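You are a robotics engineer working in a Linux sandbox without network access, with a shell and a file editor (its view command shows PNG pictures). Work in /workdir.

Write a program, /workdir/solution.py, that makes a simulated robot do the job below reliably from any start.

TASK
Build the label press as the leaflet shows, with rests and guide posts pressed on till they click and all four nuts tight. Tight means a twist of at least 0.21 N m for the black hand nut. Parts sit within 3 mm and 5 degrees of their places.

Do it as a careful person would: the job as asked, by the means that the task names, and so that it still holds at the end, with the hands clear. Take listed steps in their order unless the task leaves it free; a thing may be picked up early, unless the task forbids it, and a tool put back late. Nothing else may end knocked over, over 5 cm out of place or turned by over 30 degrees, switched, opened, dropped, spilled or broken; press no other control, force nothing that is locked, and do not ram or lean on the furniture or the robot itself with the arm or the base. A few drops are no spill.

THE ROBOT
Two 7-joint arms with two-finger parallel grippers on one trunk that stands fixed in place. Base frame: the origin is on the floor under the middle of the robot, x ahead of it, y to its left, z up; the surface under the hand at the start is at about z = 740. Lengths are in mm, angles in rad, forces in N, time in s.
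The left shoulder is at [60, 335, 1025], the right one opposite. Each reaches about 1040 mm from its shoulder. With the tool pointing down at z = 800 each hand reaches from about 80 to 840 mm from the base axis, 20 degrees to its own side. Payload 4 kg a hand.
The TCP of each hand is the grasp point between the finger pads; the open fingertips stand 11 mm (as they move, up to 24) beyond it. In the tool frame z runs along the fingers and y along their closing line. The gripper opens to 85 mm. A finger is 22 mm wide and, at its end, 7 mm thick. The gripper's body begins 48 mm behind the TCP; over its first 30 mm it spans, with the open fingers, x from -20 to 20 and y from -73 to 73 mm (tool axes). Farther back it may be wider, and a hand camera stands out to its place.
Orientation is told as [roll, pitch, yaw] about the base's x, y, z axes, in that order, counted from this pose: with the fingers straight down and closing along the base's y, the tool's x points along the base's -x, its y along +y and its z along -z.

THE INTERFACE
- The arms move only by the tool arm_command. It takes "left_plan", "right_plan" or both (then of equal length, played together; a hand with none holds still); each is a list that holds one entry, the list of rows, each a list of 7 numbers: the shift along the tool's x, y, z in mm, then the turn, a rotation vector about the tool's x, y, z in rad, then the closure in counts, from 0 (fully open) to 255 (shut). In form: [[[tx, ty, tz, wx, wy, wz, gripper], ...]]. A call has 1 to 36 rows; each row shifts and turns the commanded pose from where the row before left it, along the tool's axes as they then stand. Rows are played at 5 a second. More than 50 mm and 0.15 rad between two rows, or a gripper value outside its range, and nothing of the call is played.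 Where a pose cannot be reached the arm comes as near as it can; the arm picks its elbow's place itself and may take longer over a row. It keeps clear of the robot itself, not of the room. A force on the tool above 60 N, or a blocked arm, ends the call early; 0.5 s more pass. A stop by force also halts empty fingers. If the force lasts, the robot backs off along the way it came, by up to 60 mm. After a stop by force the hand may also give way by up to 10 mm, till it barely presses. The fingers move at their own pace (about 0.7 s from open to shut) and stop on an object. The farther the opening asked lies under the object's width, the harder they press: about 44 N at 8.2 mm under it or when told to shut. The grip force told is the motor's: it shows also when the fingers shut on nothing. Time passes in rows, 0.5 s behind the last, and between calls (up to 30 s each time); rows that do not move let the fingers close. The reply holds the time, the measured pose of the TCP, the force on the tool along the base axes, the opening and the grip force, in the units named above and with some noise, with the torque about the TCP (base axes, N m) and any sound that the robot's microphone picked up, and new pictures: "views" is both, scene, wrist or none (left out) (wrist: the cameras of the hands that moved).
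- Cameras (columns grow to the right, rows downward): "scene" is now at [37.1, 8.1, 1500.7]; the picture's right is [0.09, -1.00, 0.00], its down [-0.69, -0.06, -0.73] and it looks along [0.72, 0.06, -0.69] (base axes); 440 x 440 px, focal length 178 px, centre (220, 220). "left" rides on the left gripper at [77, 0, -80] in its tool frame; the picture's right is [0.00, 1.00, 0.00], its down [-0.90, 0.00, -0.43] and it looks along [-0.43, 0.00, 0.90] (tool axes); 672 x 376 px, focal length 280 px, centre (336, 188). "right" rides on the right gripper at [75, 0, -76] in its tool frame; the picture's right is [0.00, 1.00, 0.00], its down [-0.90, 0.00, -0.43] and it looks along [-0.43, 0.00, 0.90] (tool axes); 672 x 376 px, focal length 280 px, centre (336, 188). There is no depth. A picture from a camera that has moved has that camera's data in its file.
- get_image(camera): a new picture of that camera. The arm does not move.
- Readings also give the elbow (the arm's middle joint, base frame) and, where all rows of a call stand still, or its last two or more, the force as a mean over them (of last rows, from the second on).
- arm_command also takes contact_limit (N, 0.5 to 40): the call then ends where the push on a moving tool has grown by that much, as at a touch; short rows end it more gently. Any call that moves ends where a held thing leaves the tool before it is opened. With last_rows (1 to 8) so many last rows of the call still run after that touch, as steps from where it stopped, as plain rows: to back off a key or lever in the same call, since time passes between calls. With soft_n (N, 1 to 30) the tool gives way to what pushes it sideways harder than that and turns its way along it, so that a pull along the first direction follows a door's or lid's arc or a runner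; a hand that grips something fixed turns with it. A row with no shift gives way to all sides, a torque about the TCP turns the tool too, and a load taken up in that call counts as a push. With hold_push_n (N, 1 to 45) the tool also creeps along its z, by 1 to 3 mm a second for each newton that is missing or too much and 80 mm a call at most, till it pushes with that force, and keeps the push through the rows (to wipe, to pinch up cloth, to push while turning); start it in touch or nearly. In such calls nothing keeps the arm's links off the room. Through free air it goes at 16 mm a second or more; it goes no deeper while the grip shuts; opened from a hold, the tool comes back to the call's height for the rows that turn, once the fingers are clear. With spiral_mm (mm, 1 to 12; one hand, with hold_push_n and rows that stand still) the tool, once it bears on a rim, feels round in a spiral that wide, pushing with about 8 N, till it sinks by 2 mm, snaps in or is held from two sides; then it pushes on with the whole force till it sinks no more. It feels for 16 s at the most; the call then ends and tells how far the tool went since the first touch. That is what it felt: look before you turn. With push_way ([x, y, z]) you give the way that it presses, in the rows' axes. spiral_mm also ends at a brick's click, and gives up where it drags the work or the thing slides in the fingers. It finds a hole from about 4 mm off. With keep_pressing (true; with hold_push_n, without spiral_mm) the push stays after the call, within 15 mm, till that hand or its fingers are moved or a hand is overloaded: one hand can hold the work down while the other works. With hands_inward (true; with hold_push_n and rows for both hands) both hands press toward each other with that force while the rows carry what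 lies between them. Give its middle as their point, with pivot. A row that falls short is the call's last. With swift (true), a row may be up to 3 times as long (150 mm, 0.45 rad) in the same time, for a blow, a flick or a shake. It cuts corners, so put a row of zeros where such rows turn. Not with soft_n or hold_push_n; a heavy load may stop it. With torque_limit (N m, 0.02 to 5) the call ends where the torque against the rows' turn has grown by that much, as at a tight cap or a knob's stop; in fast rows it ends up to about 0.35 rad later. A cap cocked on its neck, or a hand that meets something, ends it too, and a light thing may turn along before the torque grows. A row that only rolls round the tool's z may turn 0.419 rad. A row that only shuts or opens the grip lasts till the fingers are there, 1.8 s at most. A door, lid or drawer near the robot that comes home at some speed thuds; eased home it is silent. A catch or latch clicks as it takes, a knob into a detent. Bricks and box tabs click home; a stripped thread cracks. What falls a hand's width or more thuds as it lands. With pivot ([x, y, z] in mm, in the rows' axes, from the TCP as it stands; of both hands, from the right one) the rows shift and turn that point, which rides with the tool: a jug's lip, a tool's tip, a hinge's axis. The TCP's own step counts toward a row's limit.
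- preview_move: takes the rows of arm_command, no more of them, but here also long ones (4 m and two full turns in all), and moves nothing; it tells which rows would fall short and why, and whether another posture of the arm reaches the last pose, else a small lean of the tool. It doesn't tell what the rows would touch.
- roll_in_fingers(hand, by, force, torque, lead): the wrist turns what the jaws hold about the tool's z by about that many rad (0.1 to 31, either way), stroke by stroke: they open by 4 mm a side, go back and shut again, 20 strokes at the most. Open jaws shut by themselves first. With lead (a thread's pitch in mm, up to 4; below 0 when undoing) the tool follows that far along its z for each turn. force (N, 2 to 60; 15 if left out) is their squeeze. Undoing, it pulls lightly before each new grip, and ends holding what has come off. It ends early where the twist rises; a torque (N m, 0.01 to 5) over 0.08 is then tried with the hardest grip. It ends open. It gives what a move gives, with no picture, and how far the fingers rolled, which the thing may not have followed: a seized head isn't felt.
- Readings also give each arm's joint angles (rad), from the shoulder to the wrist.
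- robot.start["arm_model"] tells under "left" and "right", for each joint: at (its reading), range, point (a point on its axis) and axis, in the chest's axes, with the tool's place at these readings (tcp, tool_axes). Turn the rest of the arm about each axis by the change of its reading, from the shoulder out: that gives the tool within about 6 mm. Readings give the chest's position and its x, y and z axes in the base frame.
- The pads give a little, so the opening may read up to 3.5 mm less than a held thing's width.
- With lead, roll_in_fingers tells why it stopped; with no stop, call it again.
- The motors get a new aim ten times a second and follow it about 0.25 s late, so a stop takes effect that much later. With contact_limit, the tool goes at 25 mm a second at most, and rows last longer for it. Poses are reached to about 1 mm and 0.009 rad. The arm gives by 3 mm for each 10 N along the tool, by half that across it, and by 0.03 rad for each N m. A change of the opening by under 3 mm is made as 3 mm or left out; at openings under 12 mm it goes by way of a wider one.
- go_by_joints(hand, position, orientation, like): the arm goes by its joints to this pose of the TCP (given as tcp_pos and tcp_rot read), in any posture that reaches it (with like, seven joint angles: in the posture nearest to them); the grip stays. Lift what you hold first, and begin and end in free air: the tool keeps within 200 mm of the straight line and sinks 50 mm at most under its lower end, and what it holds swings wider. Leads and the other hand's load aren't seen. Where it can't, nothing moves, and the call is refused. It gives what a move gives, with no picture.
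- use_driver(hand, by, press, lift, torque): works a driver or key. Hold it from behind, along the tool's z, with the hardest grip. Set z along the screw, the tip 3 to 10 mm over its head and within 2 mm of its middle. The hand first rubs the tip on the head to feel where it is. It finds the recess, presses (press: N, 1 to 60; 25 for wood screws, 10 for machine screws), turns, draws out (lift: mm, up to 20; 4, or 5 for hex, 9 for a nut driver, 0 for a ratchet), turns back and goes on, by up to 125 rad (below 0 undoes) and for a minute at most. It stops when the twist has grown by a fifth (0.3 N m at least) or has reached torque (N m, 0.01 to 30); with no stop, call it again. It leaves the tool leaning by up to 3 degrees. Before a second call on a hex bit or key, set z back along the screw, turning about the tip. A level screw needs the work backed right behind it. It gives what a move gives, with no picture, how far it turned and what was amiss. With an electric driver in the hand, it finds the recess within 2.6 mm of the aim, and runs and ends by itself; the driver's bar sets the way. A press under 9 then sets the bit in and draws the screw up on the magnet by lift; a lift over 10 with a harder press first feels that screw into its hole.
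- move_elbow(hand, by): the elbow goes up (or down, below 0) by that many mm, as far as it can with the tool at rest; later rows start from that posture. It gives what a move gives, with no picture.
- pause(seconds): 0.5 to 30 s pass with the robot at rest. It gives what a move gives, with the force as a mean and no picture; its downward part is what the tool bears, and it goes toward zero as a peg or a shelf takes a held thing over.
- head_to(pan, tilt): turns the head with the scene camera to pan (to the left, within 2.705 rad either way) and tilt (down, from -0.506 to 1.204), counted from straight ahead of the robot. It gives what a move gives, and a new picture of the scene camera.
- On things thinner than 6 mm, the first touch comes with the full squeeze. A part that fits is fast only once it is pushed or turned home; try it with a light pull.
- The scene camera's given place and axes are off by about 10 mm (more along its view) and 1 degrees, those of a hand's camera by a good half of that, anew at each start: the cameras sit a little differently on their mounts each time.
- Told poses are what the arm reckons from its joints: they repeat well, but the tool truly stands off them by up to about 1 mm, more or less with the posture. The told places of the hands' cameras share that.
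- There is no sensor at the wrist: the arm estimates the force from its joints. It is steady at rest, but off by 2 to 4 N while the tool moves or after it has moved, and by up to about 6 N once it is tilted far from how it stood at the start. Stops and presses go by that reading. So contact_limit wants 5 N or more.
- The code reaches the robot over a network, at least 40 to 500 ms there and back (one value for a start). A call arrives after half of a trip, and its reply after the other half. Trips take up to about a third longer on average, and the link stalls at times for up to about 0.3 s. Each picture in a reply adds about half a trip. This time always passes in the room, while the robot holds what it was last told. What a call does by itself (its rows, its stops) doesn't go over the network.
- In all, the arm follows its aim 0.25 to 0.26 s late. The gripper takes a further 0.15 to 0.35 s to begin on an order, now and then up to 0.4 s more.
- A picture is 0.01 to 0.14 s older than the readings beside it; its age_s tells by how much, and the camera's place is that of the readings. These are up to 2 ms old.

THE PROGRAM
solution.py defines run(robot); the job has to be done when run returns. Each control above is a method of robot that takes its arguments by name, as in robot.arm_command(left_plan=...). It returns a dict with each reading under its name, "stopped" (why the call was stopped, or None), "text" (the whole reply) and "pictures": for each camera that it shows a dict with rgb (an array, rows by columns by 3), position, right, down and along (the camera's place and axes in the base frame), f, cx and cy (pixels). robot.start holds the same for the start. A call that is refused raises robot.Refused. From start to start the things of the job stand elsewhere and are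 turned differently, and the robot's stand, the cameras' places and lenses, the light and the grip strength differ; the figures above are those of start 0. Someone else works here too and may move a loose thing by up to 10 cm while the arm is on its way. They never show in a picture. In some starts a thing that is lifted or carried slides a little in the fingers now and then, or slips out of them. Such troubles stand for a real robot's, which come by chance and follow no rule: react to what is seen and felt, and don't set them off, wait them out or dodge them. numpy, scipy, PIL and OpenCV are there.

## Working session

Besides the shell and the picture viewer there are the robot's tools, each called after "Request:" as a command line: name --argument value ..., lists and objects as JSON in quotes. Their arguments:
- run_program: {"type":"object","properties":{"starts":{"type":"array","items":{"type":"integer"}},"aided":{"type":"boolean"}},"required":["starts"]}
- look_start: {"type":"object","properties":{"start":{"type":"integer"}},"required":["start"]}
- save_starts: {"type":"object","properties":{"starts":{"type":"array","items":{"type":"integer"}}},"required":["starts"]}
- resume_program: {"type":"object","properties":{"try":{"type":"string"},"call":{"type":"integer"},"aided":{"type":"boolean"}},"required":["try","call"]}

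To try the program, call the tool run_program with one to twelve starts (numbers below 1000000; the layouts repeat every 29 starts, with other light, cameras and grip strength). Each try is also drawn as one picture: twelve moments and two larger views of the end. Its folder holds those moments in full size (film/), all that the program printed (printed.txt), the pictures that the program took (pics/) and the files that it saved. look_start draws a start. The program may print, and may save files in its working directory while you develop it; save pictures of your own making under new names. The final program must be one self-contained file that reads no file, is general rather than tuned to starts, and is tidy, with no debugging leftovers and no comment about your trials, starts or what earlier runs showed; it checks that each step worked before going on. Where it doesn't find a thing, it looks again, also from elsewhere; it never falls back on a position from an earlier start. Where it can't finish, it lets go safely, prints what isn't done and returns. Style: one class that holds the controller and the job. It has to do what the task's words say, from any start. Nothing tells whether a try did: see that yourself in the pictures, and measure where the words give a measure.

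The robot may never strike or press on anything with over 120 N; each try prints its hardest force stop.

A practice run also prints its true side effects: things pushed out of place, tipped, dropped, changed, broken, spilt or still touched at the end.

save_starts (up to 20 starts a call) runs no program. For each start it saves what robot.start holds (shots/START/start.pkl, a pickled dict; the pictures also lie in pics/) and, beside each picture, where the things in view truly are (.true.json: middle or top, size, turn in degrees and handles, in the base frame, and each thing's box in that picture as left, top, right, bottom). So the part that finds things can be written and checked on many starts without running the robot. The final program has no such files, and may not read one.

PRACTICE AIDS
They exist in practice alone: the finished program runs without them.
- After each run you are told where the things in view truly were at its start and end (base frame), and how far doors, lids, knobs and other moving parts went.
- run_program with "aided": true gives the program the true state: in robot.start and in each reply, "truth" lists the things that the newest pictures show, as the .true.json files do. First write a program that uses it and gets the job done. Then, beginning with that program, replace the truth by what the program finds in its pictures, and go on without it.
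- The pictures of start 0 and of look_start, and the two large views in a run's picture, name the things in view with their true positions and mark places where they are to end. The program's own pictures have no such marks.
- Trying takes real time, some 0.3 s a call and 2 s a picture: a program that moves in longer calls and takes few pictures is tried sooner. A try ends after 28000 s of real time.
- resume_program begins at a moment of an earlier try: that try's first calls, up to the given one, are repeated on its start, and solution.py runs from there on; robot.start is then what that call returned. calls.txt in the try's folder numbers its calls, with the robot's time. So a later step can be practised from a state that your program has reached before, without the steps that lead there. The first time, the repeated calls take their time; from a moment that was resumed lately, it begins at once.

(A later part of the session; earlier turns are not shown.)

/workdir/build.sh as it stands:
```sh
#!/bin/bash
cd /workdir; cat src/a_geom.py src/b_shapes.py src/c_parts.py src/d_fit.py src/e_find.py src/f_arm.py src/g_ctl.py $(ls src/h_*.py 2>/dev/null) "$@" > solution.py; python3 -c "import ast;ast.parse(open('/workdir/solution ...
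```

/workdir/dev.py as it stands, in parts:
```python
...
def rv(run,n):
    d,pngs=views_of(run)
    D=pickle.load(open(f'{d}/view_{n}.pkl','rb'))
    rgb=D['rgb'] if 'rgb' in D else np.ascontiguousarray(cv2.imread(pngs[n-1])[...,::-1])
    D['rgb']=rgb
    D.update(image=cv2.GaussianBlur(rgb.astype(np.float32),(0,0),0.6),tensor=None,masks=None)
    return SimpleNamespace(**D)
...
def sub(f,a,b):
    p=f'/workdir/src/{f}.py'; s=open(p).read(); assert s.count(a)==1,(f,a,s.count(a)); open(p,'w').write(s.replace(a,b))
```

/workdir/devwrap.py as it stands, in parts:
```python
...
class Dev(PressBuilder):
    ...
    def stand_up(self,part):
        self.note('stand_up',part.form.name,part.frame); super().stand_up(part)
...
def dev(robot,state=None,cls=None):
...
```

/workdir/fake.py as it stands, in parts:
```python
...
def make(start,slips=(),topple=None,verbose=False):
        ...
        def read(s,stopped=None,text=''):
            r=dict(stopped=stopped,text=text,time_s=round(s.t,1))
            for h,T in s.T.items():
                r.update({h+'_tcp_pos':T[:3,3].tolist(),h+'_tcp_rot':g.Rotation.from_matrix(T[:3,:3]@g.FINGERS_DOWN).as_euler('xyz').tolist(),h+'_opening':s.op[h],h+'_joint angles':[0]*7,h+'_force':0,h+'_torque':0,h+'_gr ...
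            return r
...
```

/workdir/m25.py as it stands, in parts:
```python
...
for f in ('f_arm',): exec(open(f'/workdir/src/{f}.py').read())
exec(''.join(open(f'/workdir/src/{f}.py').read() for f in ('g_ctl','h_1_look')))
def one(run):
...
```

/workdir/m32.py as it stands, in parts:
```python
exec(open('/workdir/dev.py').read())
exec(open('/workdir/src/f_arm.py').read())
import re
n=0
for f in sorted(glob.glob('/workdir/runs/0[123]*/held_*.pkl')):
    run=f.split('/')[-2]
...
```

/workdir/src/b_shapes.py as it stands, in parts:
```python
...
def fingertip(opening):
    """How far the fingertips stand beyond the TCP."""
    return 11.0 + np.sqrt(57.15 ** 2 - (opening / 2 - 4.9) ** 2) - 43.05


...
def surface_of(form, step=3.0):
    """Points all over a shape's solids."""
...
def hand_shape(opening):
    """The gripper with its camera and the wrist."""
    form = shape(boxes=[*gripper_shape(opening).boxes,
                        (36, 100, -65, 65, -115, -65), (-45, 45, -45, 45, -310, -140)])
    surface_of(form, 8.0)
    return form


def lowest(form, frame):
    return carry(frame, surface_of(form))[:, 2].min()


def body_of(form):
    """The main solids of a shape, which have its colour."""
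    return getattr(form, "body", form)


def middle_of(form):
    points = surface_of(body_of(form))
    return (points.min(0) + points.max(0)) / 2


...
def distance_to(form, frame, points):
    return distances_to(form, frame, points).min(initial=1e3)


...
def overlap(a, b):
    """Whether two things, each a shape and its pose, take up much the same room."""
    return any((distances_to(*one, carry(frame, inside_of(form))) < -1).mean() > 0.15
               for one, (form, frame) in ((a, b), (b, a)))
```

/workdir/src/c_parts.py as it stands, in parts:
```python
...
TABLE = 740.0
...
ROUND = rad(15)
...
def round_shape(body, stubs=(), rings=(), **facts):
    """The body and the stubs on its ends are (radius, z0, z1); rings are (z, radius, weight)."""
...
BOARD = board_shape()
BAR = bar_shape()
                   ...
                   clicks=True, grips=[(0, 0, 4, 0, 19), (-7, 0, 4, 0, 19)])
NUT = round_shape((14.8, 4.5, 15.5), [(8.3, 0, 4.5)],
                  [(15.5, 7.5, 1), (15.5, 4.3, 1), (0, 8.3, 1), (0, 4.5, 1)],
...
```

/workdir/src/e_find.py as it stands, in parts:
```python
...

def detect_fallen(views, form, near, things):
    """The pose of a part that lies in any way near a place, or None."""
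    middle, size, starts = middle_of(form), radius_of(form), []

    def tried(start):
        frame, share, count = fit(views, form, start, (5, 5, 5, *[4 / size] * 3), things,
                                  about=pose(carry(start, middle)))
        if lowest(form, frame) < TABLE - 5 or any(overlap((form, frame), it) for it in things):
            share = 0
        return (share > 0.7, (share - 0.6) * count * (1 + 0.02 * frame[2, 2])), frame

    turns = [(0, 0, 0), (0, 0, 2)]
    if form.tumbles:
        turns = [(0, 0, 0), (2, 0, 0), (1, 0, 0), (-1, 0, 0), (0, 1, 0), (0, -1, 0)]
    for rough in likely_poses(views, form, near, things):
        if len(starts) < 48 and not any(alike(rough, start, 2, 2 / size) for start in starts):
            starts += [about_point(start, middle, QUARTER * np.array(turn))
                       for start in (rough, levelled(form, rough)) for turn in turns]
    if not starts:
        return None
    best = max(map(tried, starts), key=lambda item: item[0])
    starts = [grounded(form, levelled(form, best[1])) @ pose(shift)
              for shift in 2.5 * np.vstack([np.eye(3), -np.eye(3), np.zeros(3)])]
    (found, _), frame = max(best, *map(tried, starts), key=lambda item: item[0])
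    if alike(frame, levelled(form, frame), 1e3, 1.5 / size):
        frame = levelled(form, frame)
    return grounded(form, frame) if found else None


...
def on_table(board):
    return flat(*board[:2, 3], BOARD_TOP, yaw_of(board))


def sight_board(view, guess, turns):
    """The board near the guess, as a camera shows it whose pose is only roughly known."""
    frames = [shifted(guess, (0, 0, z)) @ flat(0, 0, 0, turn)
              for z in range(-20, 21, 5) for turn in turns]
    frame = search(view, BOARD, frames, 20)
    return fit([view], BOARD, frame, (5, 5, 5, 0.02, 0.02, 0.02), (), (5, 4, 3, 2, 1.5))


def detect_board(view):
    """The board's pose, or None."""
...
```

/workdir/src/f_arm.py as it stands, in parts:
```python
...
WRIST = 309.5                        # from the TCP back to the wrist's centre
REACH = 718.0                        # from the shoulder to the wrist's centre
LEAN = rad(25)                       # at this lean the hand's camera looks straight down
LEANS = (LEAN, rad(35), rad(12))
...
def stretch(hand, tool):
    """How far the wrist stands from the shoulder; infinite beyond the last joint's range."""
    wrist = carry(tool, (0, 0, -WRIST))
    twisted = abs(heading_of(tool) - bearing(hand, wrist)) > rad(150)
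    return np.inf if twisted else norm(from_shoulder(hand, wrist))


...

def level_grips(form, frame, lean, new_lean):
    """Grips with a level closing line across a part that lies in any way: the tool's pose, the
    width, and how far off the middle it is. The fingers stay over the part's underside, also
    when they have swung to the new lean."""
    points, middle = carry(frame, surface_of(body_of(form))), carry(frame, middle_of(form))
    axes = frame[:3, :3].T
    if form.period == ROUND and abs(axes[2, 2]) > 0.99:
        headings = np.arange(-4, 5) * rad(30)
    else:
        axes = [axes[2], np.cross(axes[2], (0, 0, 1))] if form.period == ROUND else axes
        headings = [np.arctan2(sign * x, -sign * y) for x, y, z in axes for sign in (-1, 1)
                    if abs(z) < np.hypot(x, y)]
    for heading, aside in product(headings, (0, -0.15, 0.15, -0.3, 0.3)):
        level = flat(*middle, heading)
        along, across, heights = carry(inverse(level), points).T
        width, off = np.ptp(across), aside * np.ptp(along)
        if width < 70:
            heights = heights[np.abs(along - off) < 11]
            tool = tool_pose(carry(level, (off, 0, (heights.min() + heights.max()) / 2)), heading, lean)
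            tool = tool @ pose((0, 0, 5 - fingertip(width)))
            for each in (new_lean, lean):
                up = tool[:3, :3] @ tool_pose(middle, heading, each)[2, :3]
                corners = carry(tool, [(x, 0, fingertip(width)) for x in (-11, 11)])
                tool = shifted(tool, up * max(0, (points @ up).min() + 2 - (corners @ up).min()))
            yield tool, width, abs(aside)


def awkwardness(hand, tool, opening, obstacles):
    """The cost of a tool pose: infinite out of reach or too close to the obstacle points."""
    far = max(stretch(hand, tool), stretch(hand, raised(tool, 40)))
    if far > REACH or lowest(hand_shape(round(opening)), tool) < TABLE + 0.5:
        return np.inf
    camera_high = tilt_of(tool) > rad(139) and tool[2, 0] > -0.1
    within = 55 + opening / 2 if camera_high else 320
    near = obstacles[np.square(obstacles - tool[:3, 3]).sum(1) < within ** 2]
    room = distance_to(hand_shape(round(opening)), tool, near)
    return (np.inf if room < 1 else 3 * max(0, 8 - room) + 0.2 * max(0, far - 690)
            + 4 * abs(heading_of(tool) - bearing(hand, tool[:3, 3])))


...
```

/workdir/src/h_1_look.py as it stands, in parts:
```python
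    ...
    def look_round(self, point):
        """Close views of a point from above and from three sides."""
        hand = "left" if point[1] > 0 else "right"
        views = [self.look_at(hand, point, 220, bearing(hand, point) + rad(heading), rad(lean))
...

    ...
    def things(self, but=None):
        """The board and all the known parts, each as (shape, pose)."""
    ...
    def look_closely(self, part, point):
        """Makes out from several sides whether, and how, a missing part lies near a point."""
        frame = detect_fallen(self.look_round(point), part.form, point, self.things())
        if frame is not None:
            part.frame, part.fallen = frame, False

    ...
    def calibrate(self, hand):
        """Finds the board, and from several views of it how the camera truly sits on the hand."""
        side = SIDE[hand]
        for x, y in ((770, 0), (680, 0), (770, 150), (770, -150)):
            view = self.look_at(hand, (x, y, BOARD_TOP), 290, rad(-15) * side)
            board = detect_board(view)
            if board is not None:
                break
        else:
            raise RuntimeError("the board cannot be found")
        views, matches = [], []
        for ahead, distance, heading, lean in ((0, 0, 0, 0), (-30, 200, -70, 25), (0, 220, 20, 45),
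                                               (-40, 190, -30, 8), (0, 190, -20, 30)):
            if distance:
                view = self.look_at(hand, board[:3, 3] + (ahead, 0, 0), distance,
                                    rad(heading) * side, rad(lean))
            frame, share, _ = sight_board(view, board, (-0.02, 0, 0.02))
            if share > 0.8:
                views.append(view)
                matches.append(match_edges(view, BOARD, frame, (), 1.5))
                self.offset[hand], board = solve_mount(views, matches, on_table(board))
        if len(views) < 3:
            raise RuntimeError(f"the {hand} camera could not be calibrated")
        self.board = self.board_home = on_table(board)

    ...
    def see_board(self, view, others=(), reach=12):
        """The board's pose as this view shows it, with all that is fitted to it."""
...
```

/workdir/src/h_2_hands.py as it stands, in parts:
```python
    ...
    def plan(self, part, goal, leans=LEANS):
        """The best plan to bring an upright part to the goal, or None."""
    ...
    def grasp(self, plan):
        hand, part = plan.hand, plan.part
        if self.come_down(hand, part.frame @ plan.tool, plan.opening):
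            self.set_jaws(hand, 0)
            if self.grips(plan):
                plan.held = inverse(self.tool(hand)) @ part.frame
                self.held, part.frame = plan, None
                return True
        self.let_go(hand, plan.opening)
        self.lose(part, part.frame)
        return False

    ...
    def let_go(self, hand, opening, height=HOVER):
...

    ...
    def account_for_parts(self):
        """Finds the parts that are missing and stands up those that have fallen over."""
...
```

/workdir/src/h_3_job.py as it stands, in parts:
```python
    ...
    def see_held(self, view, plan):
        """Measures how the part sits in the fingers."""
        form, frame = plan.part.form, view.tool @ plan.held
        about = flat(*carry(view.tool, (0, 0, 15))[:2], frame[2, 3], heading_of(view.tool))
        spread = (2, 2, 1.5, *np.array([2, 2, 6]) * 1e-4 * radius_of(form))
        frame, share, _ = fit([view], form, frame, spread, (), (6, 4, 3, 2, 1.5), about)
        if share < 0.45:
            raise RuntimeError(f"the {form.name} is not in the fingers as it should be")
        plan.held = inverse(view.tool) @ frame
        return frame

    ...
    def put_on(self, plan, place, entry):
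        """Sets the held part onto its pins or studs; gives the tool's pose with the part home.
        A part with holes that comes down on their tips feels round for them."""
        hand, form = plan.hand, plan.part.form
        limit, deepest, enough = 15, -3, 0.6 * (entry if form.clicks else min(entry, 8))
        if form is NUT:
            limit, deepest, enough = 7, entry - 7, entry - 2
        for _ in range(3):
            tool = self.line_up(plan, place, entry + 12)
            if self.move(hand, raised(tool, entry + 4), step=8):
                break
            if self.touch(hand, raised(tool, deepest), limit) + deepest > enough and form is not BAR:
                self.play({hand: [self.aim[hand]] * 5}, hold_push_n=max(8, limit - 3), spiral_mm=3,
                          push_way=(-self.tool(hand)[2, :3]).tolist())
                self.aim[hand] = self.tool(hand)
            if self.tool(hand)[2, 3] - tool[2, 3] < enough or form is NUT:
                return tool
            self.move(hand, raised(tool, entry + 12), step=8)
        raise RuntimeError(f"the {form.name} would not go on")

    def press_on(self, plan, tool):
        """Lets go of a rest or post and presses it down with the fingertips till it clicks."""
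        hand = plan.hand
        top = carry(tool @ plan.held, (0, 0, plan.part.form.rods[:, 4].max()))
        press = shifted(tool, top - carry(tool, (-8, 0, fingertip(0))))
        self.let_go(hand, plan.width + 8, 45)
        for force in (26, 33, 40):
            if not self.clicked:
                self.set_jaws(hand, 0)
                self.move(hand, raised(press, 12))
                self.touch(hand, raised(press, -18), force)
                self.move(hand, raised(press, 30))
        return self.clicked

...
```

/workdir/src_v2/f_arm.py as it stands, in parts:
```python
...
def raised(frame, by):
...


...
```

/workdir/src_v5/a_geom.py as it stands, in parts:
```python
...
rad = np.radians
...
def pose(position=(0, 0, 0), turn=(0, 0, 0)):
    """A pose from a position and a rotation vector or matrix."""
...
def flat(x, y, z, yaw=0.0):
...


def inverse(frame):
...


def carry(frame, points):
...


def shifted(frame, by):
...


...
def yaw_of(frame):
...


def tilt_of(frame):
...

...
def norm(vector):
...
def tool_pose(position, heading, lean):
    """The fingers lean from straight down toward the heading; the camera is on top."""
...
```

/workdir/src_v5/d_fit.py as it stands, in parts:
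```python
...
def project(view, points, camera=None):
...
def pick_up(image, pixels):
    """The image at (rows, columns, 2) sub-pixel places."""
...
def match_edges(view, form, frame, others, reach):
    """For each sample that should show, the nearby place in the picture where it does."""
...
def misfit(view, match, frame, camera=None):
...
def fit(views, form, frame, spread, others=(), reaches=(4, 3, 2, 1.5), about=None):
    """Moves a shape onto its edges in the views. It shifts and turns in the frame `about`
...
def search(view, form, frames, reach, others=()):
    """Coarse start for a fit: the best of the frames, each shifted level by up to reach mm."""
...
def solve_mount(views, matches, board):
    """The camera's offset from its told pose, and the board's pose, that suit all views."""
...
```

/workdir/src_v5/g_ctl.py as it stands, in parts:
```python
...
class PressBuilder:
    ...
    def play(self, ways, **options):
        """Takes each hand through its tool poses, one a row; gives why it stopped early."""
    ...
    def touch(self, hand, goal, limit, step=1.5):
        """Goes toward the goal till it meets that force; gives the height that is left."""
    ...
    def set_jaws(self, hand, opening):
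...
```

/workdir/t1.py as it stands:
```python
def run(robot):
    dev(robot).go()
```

```bash
cd /workdir && sed -n 136,150p src/b_shapes.py && cat > /tmp/ed3.py <<'EOF'
from dev import sub
s=open('src/f_arm.py').read()
a=s.index('def level_grips'); b=s.index('def awkwardness')
s=s[:a]+'''def level_grips(form, frame, lean, new_lean):
    """Grips with a level closing line across a part that lies in any way: the tool's pose, the
    width, and how far off the middle it is. The fingers stay over the part's underside, also
    when they have swung to the new lean, and their pads cover the places they close on."""
    is_round, axes = form.period == ROUND, frame[:3, :3].T
    points = carry(frame, surface_of(form if is_round else body_of(form)))
    if is_round and abs(axes[2, 2]) > 0.99:
        headings = np.arange(-4, 5) * rad(30)
    else:
        axes = [axes[2], np.cross(axes[2], (0, 0, 1))] if is_round else axes
        headings = [np.arctan2(sign * x, -sign * y) for x, y, z in axes for sign in (-1, 1)
                    if abs(z) < np.hypot(x, y)]
    for heading, aside in product(headings, (0, -0.15, 0.15, -0.3, 0.3)):
        level = flat(*carry(frame, middle_of(form)), heading)
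        local = carry(inverse(level), points)
        off, width = aside * np.ptp(local[:, 0]), np.ptp(local[:, 1])
        if width > 70:
            continue
        local = local[np.abs(local[:, 0] - off) < 11]
        centre, tip = (local.min(0) + local.max(0)) / 2, fingertip(width)
        tool = tool_pose(carry(level, (off, *centre[1:])), heading, lean) @ pose((0, 0, 5 - tip))
        for each in (new_lean, lean):
            up = tool[:3, :3] @ tool_pose(centre, heading, each)[2, :3]
            corners = carry(tool, [(-11, 0, tip), (11, 0, tip)])
            tool = shifted(tool, up * max(0, (points @ up).min() + 2 - (corners @ up).min()))
        x, y, z = carry(inverse(tool) @ level, local).T
        bites = [np.minimum(11 - np.abs(x), tip - z)[side > side.max() - 0.5].max()
                 for side in (y, -y)]
        if (min(bites) if is_round else max(bites)) > 2.5:
            yield tool, width, abs(aside)


'''+s[b:]
open('src/f_arm.py','w').write(s)
sub('f_arm','''REACH = 718.0                        # from the shoulder to the wrist's centre
''','''REACH = 718.0                        # from the shoulder to the wrist's centre, at most
FOLDED = 275.0                       # and at least
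''')
sub('f_arm','''    far = max(stretch(hand, tool), stretch(hand, raised(tool, 40)))
    if far > REACH or lowest(hand_shape(round(opening)), tool) < TABLE + 0.5:
''','''    close, far = sorted(stretch(hand, raised(tool, by)) for by in (0, 40))
    if close < FOLDED or far > REACH or lowest(hand_shape(round(opening)), tool) < TABLE + 0.5:
''')
sub('c_parts','round_shape((14.8, 4.5, 15.5)','round_shape((14.6, 4.5, 15.5)')
sub('e_find','''def detect_fallen(views, form, near, things):''','''def socket_shows(view, frame):
    """Above 0 where a dark socket shows in a part's underside, below 0 where it should and
    does not; 0 where the underside is turned away."""
    eye = carry(inverse(frame), view.camera[:3, 3])
    points = carry(frame, [(0, 0, 0), (7, 0, 0), (-7, 0, 0), (0, 7, 0), (0, -7, 0)])
    mouth, *rim = pick_up(view.image, project(view, points)[None])[0].sum(1) + 1
    return (eye[2] < -0.2 * norm(eye)) * max(0.8 - mouth / np.median(rim), -0.3)


def detect_fallen(views, form, near, things):''')
sub('e_find','''        return (share > 0.7, (share - 0.6) * count * (1 + 0.02 * frame[2, 2])), frame
''','''        favour = 0.02 * frame[2, 2] + 0.4 * form.clicks * sum(socket_shows(view, frame)
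                                                              for view in views)
        return (share > 0.7, (share - 0.6) * count * (1 + favour)), frame
''')
sub('h_1_look','''        frame = detect_fallen(self.look_round(point), part.form, point, self.things())
''','''        views = self.look_round(point)
        if distance_to(BOARD, self.board, np.array([point])) < 40:
            with suppress(RuntimeError):
                self.see_board(views[0])
        frame = detect_fallen(views, part.form, point, self.things())
''')
sub('a_geom','''import re
''','''import re
from contextlib import suppress
''')
sub('h_1_look','''        if len(views) < 3:
            raise''','''        errors = [np.median(np.abs(misfit(view, match, board, view.told @ self.offset[hand])))
                  for view, match in zip(views, matches)]
        if len(views) < 3 or max(errors) > 0.8:
            raise''')
sub('h_3_job','''        frame, share, _ = fit([view], form, frame, spread, (), (6, 4, 3, 2, 1.5), about)
''','''        frame, share, _ = max((fit([view], form, start, spread, (), (6, 4, 3, 2, 1.5), about)
                               for start in (frame, search(view, form, [frame], 8))),
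                              key=lambda result: result[1])
''')
sub('h_2_hands','''                plan.held = inverse(self.tool(hand)) @ part.frame
''','''                plan.held = inverse(self.tool(hand)) @ part.frame
                plan.held[1, 3] = inverse(plan.tool)[1, 3]           # the fingers centre it
''')
sub('h_3_job','''            if self.touch(hand, raised(tool, deepest), limit) + deepest > enough and form is not BAR:
                self.play({hand: [self.aim[hand]] * 5}, hold_push_n=max(8, limit - 3), spiral_mm=3,
                          push_way=(-self.tool(hand)[2, :3]).tolist())
                self.aim[hand] = self.tool(hand)
''','''            caught = all(self.touch(hand, raised(tool, deepest), limit) + deepest > enough
                         for _ in range(2))
            if caught and form is not BAR:
                self.play({hand: [self.aim[hand]] * 5}, hold_push_n=max(8, limit - 3), spiral_mm=3,
                          push_way=(-self.tool(hand)[2, :3]).tolist())
                self.aim[hand] = self.tool(hand)
                tool = shifted(tool, (self.aim[hand] - tool)[:3, 3] * (1, 1, 0))
''')
sub('h_3_job','''        self.let_go(hand, plan.width + 8, 45)
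        for force in (26, 33, 40):
            if not self.clicked:
                self.set_jaws(hand, 0)
''','''        self.let_go(hand, plan.width + 8, 45)
        for force in (26, 33, 40):
            if not self.clicked:
                self.set_jaws(hand, 0)
                self.aim[hand] = self.tool(hand)
''')
EOF
python3 - <<'EOF'
import sys; sys.path.insert(0,'/workdir')
exec(open('/tmp/ed3.py').read())
EOF
cat > m35.py <<'EOF'
# calibration residuals on all logged surveys, also with the first view disturbed
exec(open('/workdir/dev.py').read())
import re
W=[]
for f in sorted(glob.glob('/workdir/runs/0[23][019]*/log.txt')):
    run=f.split('/')[-2]
    if run[:3] not in('020','021','030') or run=='030_start132': continue
    for first in (1,9):
        vs=[rv(run,first+k) for k in range(5)]
        if len({v.hand for v in vs})>1: print(run,'skip'); continue
        res=[]
        for shift in (0,5,14):
            off=np.eye(4); views=[];matches=[]; board=None
            for i,v in enumerate(vs):
                v.told0=getattr(v,'told0',v.told); v.told=shifted(v.told0,(shift*0.8,shift*0.6,0)) if i==0 else v.told0; v.camera=v.told@off
                if i==0: board=detect_board(v)
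                frame,share,_=sight_board(v,board,(-0.02,0,0.02))
                if share>0.8:
                    views.append(v); matches.append(match_edges(v,BOARD,frame,(),1.5)); off,board=solve_mount(views,matches,on_table(board))
            err=[np.median(np.abs(misfit(v,m,board,v.told@off))) for v,m in zip(views,matches)]
            if not shift: off0=off
            res.append('%d %.2f d%.1f'%(len(views),max(err),norm((off-off0)[:3,3])))
        print(run,first,*res,sep=' | ')
EOF
OMP_NUM_THREADS=1 timeout 560 python3 m35.py
```

```text
def body_of(form):
    """The main solids of a shape, which have its colour."""
    return getattr(form, "body", form)


def middle_of(form):
    points = surface_of(body_of(form))
    return (points.min(0) + points.max(0)) / 2


def inside_of(form):
    """Points a little under the surface of a shape's body."""
    return np.vstack([points - 0.3 * np.clip(points - middle_of(piece), -5, 5)
                      for piece in pieces_of(body_of(form)) for points in [surface_of(piece)]])
020_start110 | 1 | 5 0.44 d0.0 | 5 4.12 d0.5 | 5 11.70 d0.5
020_start110 | 9 | 5 0.58 d0.0 | 5 4.05 d0.5 | 5 11.50 d0.4
020_start111 | 1 | 5 0.26 d0.0 | 5 3.83 d0.5 | 5 11.47 d0.4
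020_start111 | 9 | 5 0.25 d0.0 | 5 4.18 d0.3 | 5 12.11 d0.0
020_start112 | 1 | 5 0.45 d0.0 | 5 4.43 d0.4 | 5 12.22 d0.3
020_start112 | 9 | 5 0.22 d0.0 | 5 3.98 d0.2 | 5 11.47 d0.1
020_start113 | 1 | 5 0.29 d0.0 | 5 3.66 d0.2 | 5 10.58 d0.2
020_start113 | 9 | 5 0.20 d0.0 | 5 3.85 d0.1 | 5 11.04 d0.1
020_start114 | 1 | 5 0.22 d0.0 | 5 3.62 d0.4 | 5 10.74 d0.2
020_start114 | 9 | 5 0.16 d0.0 | 5 3.35 d0.6 | 5 10.21 d0.3
020_start115 | 1 | 5 0.27 d0.0 | 5 3.75 d0.4 | 5 10.83 d0.2
020_start115 | 9 | 5 0.21 d0.0 | 5 3.96 d0.0 | 5 11.13 d0.3
020_start116 | 1 | 5 0.40 d0.0 | 5 3.54 d0.7 | 5 11.03 d0.3
020_start116 | 9 | 5 0.18 d0.0 | 5 3.90 d0.2 | 5 11.12 d0.1
020_start117 | 1 | 5 0.36 d0.0 | 5 4.33 d0.3 | 5 11.91 d0.4
020_start117 | 9 | 5 0.20 d0.0 | 5 4.22 d0.1 | 5 11.90 d0.2
021_start118 | 1 | 5 0.35 d0.0 | 5 3.17 d0.5 | 5 9.35 d0.2
021_start118 | 9 | 5 0.16 d0.0 | 5 3.33 d0.4 | 5 9.63 d0.1
021_start119 | 1 | 5 0.22 d0.0 | 5 3.59 d0.5 | 5 10.93 d0.2
021_start119 | 9 | 5 0.56 d0.0 | 5 3.12 d1.3 | 5 10.98 d0.5
021_start120 | 1 | 5 0.21 d0.0 | 5 3.27 d0.5 | 5 9.70 d0.2
021_start120 | 9 | 5 0.17 d0.0 | 5 3.40 d0.3 | 5 9.72 d0.1
021_start121 | 1 | 5 0.21 d0.0 | 5 3.89 d0.1 | 5 11.07 d0.0
021_start121 | 9 | 5 0.21 d0.0 | 5 3.35 d0.5 | 5 9.94 d0.1
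021_start122 | 1 | 5 0.39 d0.0 | 5 4.05 d0.3 | 5 11.64 d0.1
021_start122 | 9 | 5 0.18 d0.0 | 5 3.84 d0.5 | 5 11.40 d0.2
021_start123 | 1 | 5 0.32 d0.0 | 5 3.77 d0.3 | 5 10.95 d0.1
021_start123 | 9 | 5 0.25 d0.0 | 5 3.56 d0.2 | 5 10.62 d0.1
021_start124 | 1 | 5 0.23 d0.0 | 5 3.76 d0.3 | 5 11.00 d0.1
021_start124 | 9 | 5 0.21 d0.0 | 5 3.41 d0.6 | 5 10.46 d0.3
021_start125 | 1 | 5 0.24 d0.0 | 5 3.43 d0.2 | 5 9.73 d0.3
021_start125 | 9 | 5 0.24 d0.0 | 5 3.34 d0.2 | 5 9.52 d0.1
030_start126 | 1 | 5 0.25 d0.0 | 5 3.63 d0.4 | 5 11.10 d0.3
030_start126 | 9 | 5 0.22 d0.0 | 5 3.99 d0.1 | 5 11.20 d0.2
030_start127 | 1 | 5 0.23 d0.0 | 5 3.93 d0.2 | 5 11.35 d0.1
030_start127 | 9 | 5 0.27 d0.0 | 5 3.98 d0.3 | 5 11.62 d0.1
030_start128 | 1 | 5 0.40 d0.0 | 5 3.77 d0.3 | 5 11.01 d0.1
030_start128 | 9 | 5 0.26 d0.0 | 5 3.57 d0.4 | 5 10.62 d0.2
030_start129 | 1 | 5 0.22 d0.0 | 5 3.88 d0.3 | 5 11.25 d0.2
030_start129 | 9 | 5 0.18 d0.0 | 5 3.99 d0.1 | 5 11.23 d0.2
030_start130 | 1 | 5 0.25 d0.0 | 5 4.57 d0.3 | 5 12.46 d0.3
030_start130 | 9 | 5 0.27 d0.0 | 5 4.30 d0.1 | 5 12.12 d0.2
030_start131 | 1 | 5 0.25 d0.0 | 5 3.66 d0.5 | 5 10.69 d0.2
030_start131 | 9 | 5 0.26 d0.0 | 5 3.94 d0.3 | 5 11.33 d0.2
030_start133 | 1 | 5 0.25 d0.0 | 5 3.42 d0.4 | 5 10.27 d0.1
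030_start133 | 9 | 5 0.30 d0.0 | 5 4.14 d0.3 | 5 11.23 d0.4
```

```bash
cd /workdir && cat > /tmp/ed4.py <<'EOF'
from dev import sub
sub('h_1_look','max(errors) > 0.8','max(errors) > 1.5')
sub('g_ctl','''        self.clicked = False

''','''        self.clicked = False
        self.misses, self.chance = 0, np.random.default_rng(0)

''')
sub('h_2_hands','''    def plan(self, part, goal, leans=LEANS):''','''    def variety(self):
        """A random cost that lets other grips have their turn after some have missed."""
        return 15 * self.misses * self.chance.random()

    def plan(self, part, goal, leans=LEANS):''')
sub('h_2_hands','''                    cost=pick + drop + 16 - gap + 8 * abs(lean - leans[0]) + 0.03 * width,
''','''                    cost=(pick + drop + 16 - gap + 8 * abs(lean - leans[0]) + 0.03 * width
                          + self.variety()),
''')
sub('h_2_hands','cost=cost - gap + 30 * aside + height,','cost=cost - gap + 30 * aside + height + self.variety(),')
sub('h_2_hands','''                self.held, part.frame = plan, None
                return True
''','''                self.held, part.frame, self.misses = plan, None, 0
                return True
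        self.misses += 1
''')
EOF
python3 - <<'EOF'
import sys; sys.path.insert(0,'/workdir')
exec(open('/tmp/ed4.py').read())
EOF
./build.sh devwrap.py t1.py
cat > m36.py <<'EOF'
# recovery of toppled parts in the offline stand-in
import sys,os; sys.path.insert(0,'/workdir'); import fake,numpy as np,io,contextlib,pickle
from multiprocessing import Pool
os.chdir('/tmp')
def one(a):
    name,F,start=a
    out=io.StringIO()
    with contextlib.redirect_stdout(out):
        g,b,r=fake.make(start,(),None,True); form=getattr(g,name)
        part=next(p for p in b.parts if p.form is form)
        x,y,yaw,roll,onb=F; T=g.flat(x,y,0,yaw)@g.pose(turn=(roll,0,0))
        T=g.raised(T,(g.BOARD_TOP if onb else g.TABLE)-g.lowest(form,T)); T=g.shifted(T,(*((x,y)-g.carry(T,g.middle_of(form))[:2]),0))
        T=g.flat(*b.board[:2,3],0,g.yaw_of(b.board))@T
        part.frame=T
        if any(g.overlap((form,T),t) for t in b.things(but=part)): return f'{name} {F} overlap'
        try:
            if g.tilt_of(T)<0.05: b.stand_up(part)
            b.account_for_parts(); res='ok'
        except RuntimeError as e: res=str(e)
    L=out.getvalue().split('\n')
    return f"{name} {np.round(F,1).tolist()} {res} "+' | '.join((' '.join(l.split('<')[1].split()[:2])+' w'+l.split(' w ')[1][:4]+' lean'+l.split()[-2]) for l in L if l.startswith('put_down'))[:170]+''.join('\n   '+l for l in L if l.startswith(('  close','  far')))[:300]
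H=np.pi/2
C=[(n,F,3) for n,r in (('REST',9.5),('POST',10),('NUT',15.5),('BLOCK',12),('TOP',12)) for F in
   [(0,0,0,H,1),(0,0,H,H,1),(0,0,2*H,H,1),(0,0,0,2*H,1),(-120-r,60,0 if n in('REST','POST','NUT') else H,H,0),(-120-r,60,H,0,0),(-120-r,60,H,2*H,0),(-120-r-6,60,H,H,0)]]
with Pool(2) as P:
    for s in P.imap(one,C): print(s,flush=True)
EOF
OMP_NUM_THREADS=1 timeout 570 python3 m36.py
```

```text
REST [0.0, 0.0, 0.0, 1.6, 1.0] ok 610.0 -325.0 w18.0 lean25.0
REST [0.0, 0.0, 1.6, 1.6, 1.0] ok 610.0 -325.0 w18.0 lean-25.0 | 610.0 -325.0 w18.0 lean-65.0
REST [0.0, 0.0, 3.1, 1.6, 1.0] ok 610.0 375.0 w18.0 lean-65.0
REST [0.0, 0.0, 0.0, 3.1, 1.0] ok 610.0 -325.0 w17.9 lean25.0 | 610.0 375.0 w17.9 lean25.0
REST [-129.5, 60.0, 0.0, 1.6, 0.0] ok 635.0 350.0 w11.6 lean0.0 | 610.0 375.0 w18.0 lean25.0
REST [-129.5, 60.0, 1.6, 0.0, 0.0] ok 610.0 375.0 w17.9 lean0.0
REST [-129.5, 60.0, 1.6, 3.1, 0.0] ok 610.0 375.0 w17.9 lean0.0 | 610.0 -325.0 w17.8 lean25.0 | 610.0 375.0 w17.8 lean25.0
REST [-135.5, 60.0, 1.6, 1.6, 0.0] ok 610.0 350.0 w18.0 lean0.0 | 610.0 375.0 w18.0 lean-65.0
POST [0.0, 0.0, 0.0, 1.6, 1.0] ok 610.0 -325.0 w18.9 lean25.0
POST [0.0, 0.0, 1.6, 1.6, 1.0] ok 610.0 -325.0 w18.9 lean-25.0 | 610.0 -325.0 w18.9 lean-65.0
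POST [0.0, 0.0, 3.1, 1.6, 1.0] ok 610.0 450.0 w18.9 lean-65.0
POST [0.0, 0.0, 0.0, 3.1, 1.0] ok 610.0 -325.0 w18.9 lean25.0 | 610.0 450.0 w18.9 lean25.0
POST [-130.0, 60.0, 0.0, 1.6, 0.0] ok 610.0 450.0 w30.0 lean-50.0 | 610.0 450.0 w18.9 lean25.0
POST [-130.0, 60.0, 1.6, 0.0, 0.0] ok 610.0 450.0 w18.9 lean-50.0
POST [-130.0, 60.0, 1.6, 3.1, 0.0] ok 610.0 425.0 w18.9 lean25.0 | 610.0 450.0 w18.9 lean-65.0
POST [-136.0, 60.0, 1.6, 1.6, 0.0] ok 610.0 425.0 w18.9 lean0.0 | 610.0 450.0 w18.9 lean-65.0
NUT [0.0, 0.0, 0.0, 1.6, 1.0] ok 610.0 -325.0 w29.1 lean25.0
NUT [0.0, 0.0, 1.6, 1.6, 1.0] ok 610.0 -325.0 w29.1 lean-25.0 | 610.0 -325.0 w29.1 lean-65.0
NUT [0.0, 0.0, 3.1, 1.6, 1.0] ok 610.0 450.0 w29.1 lean25.0
NUT [0.0, 0.0, 0.0, 3.1, 1.0] ok 610.0 -325.0 w29.1 lean25.0 | 610.0 450.0 w29.1 lean25.0
NUT [-135.5, 60.0, 0.0, 1.6, 0.0] ok 610.0 450.0 w15.5 lean0.0 | 610.0 450.0 w29.1 lean25.0
NUT [-135.5, 60.0, 1.6, 0.0, 0.0] ok 610.0 450.0 w29.1 lean-35.0
NUT [-135.5, 60.0, 1.6, 3.1, 0.0] ok 610.0 450.0 w29.1 lean-35.0 | 610.0 -325.0 w29.1 lean25.0 | 610.0 450.0 w29.1 lean25.0
NUT [-141.5, 60.0, 1.6, 1.6, 0.0] ok 610.0 425.0 w29.1 lean0.0 | 610.0 450.0 w29.1 lean-65.0
BLOCK [0.0, 0.0, 0.0, 1.6, 1.0] ok 610.0 -350.0 w66.0 lean25.0
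BLOCK [0.0, 0.0, 1.6, 1.6, 1.0] ok 610.0 -350.0 w66.0 lean-25.0 | 610.0 -350.0 w66.0 lean-65.0
BLOCK [0.0, 0.0, 3.1, 1.6, 1.0] ok 610.0 450.0 w66.0 lean-65.0
BLOCK [0.0, 0.0, 0.0, 3.1, 1.0] ok 585.0 425.0 w66.0 lean-65.0 | 610.0 450.0 w66.0 lean-65.0
BLOCK [-132.0, 60.0, 1.6, 1.6, 0.0] ok 585.0 425.0 w66.0 lean-50.0 | 610.0 450.0 w66.0 lean-65.0
BLOCK [-132.0, 60.0, 1.6, 0.0, 0.0] ok 610.0 450.0 w66.0 lean-25.0
BLOCK [-132.0, 60.0, 1.6, 3.1, 0.0] ok 585.0 425.0 w66.0 lean-65.0 | 610.0 450.0 w66.0 lean-65.0
BLOCK [-138.0, 60.0, 1.6, 1.6, 0.0] ok 585.0 425.0 w66.0 lean-25.0 | 610.0 450.0 w66.0 lean-65.0
TOP [0.0, 0.0, 0.0, 1.6, 1.0] ok 610.0 -325.0 w66.0 lean25.0
TOP [0.0, 0.0, 1.6, 1.6, 1.0] ok 610.0 -325.0 w66.0 lean-25.0 | 610.0 -325.0 w66.0 lean-65.0
TOP [0.0, 0.0, 3.1, 1.6, 1.0] ok 610.0 450.0 w66.0 lean-65.0
TOP [0.0, 0.0, 0.0, 3.1, 1.0] ok 610.0 450.0 w66.0 lean-65.0 | 610.0 450.0 w66.0 lean-65.0
TOP [-132.0, 60.0, 1.6, 1.6, 0.0] ok 610.0 450.0 w66.0 lean-50.0 | 610.0 450.0 w66.0 lean-65.0
TOP [-132.0, 60.0, 1.6, 0.0, 0.0] ok 610.0 450.0 w66.0 lean-25.0
TOP [-132.0, 60.0, 1.6, 3.1, 0.0] ok 610.0 450.0 w66.0 lean-65.0 | 610.0 450.0 w66.0 lean-65.0
TOP [-138.0, 60.0, 1.6, 1.6, 0.0] ok 610.0 450.0 w66.0 lean-25.0 | 610.0 450.0 w66.0 lean-65.0
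```

```bash
cd /workdir && ls && wc -l src/* && cat build.sh
```

```text
body.txt
body_roll.txt
build.sh
cal0L.npy
dev.py
devwrap.py
e1.py
e2.py
e3.py
ev.py
fake.py
fix0.pkl
fix7.pkl
geo.py
lg.sh
lib0.py
lib1.py
m1.py
m10.py
m11.py
m12.py
m13.py
m14.py
m15.py
m16.py
m17.py
m18.py
m19.py
m2.py
m20.py
m21.py
m22.py
m23.py
m24.py
m25.py
m26.py
m27.py
m28.py
m29.py
m3.py
m30.py
m31.py
m32.py
m33.py
m34.py
m35.py
m36.py
m4.py
m5.py
m6.py
m7.py
m8.py
m9.pkl
m9.py
mk.sh
mkres.py
mont.py
pics
runs
shots
sm.sh
solution.py
src
src_v1
src_v2
src_v3
src_v4
src_v5
start0
t1.py
t_res.py
t_slip.py
tab.py
tr.py
v
   82 src/a_geom.py
  197 src/b_shapes.py
  113 src/c_parts.py
  172 src/d_fit.py
  268 src/e_find.py
  147 src/f_arm.py
  119 src/g_ctl.py
  153 src/h_1_look.py
  224 src/h_2_hands.py
  280 src/h_3_job.py
 1755 total
#!/bin/bash
cd /workdir; cat src/a_geom.py src/b_shapes.py src/c_parts.py src/d_fit.py src/e_find.py src/f_arm.py src/g_ctl.py $(ls src/h_*.py 2>/dev/null) "$@" > solution.py; python3 -c "import ast;ast.parse(open('/workdir/solution.py').read())"
```

```bash
cd /workdir && ./build.sh devwrap.py t1.py && (time OMP_NUM_THREADS=1 python3 m22.py '030*' 2>&1 | tail -30)
```

```text
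BAD 030_start126 v76 post   true ([635.0, 89.0, 749.0], 90) None 4s
BAD 030_start128 v95 bar    true ([776.0, -85.0, 751.0], 132) None 7s
BAD 030_start128 v100 bar    true ([772.0, -84.0, 751.0], 132) None 7s
BAD 030_start133 v194 nut    true None got [698.  88. 776.] tilt 113 share 0.63 5s
81 of 85 min share [0.63, 0.63, 0.69, 0.71, 0.73, 0.74, 0.75, 0.76]
real	3m44.682s
user	7m8.583s
sys	0m4.794s
```

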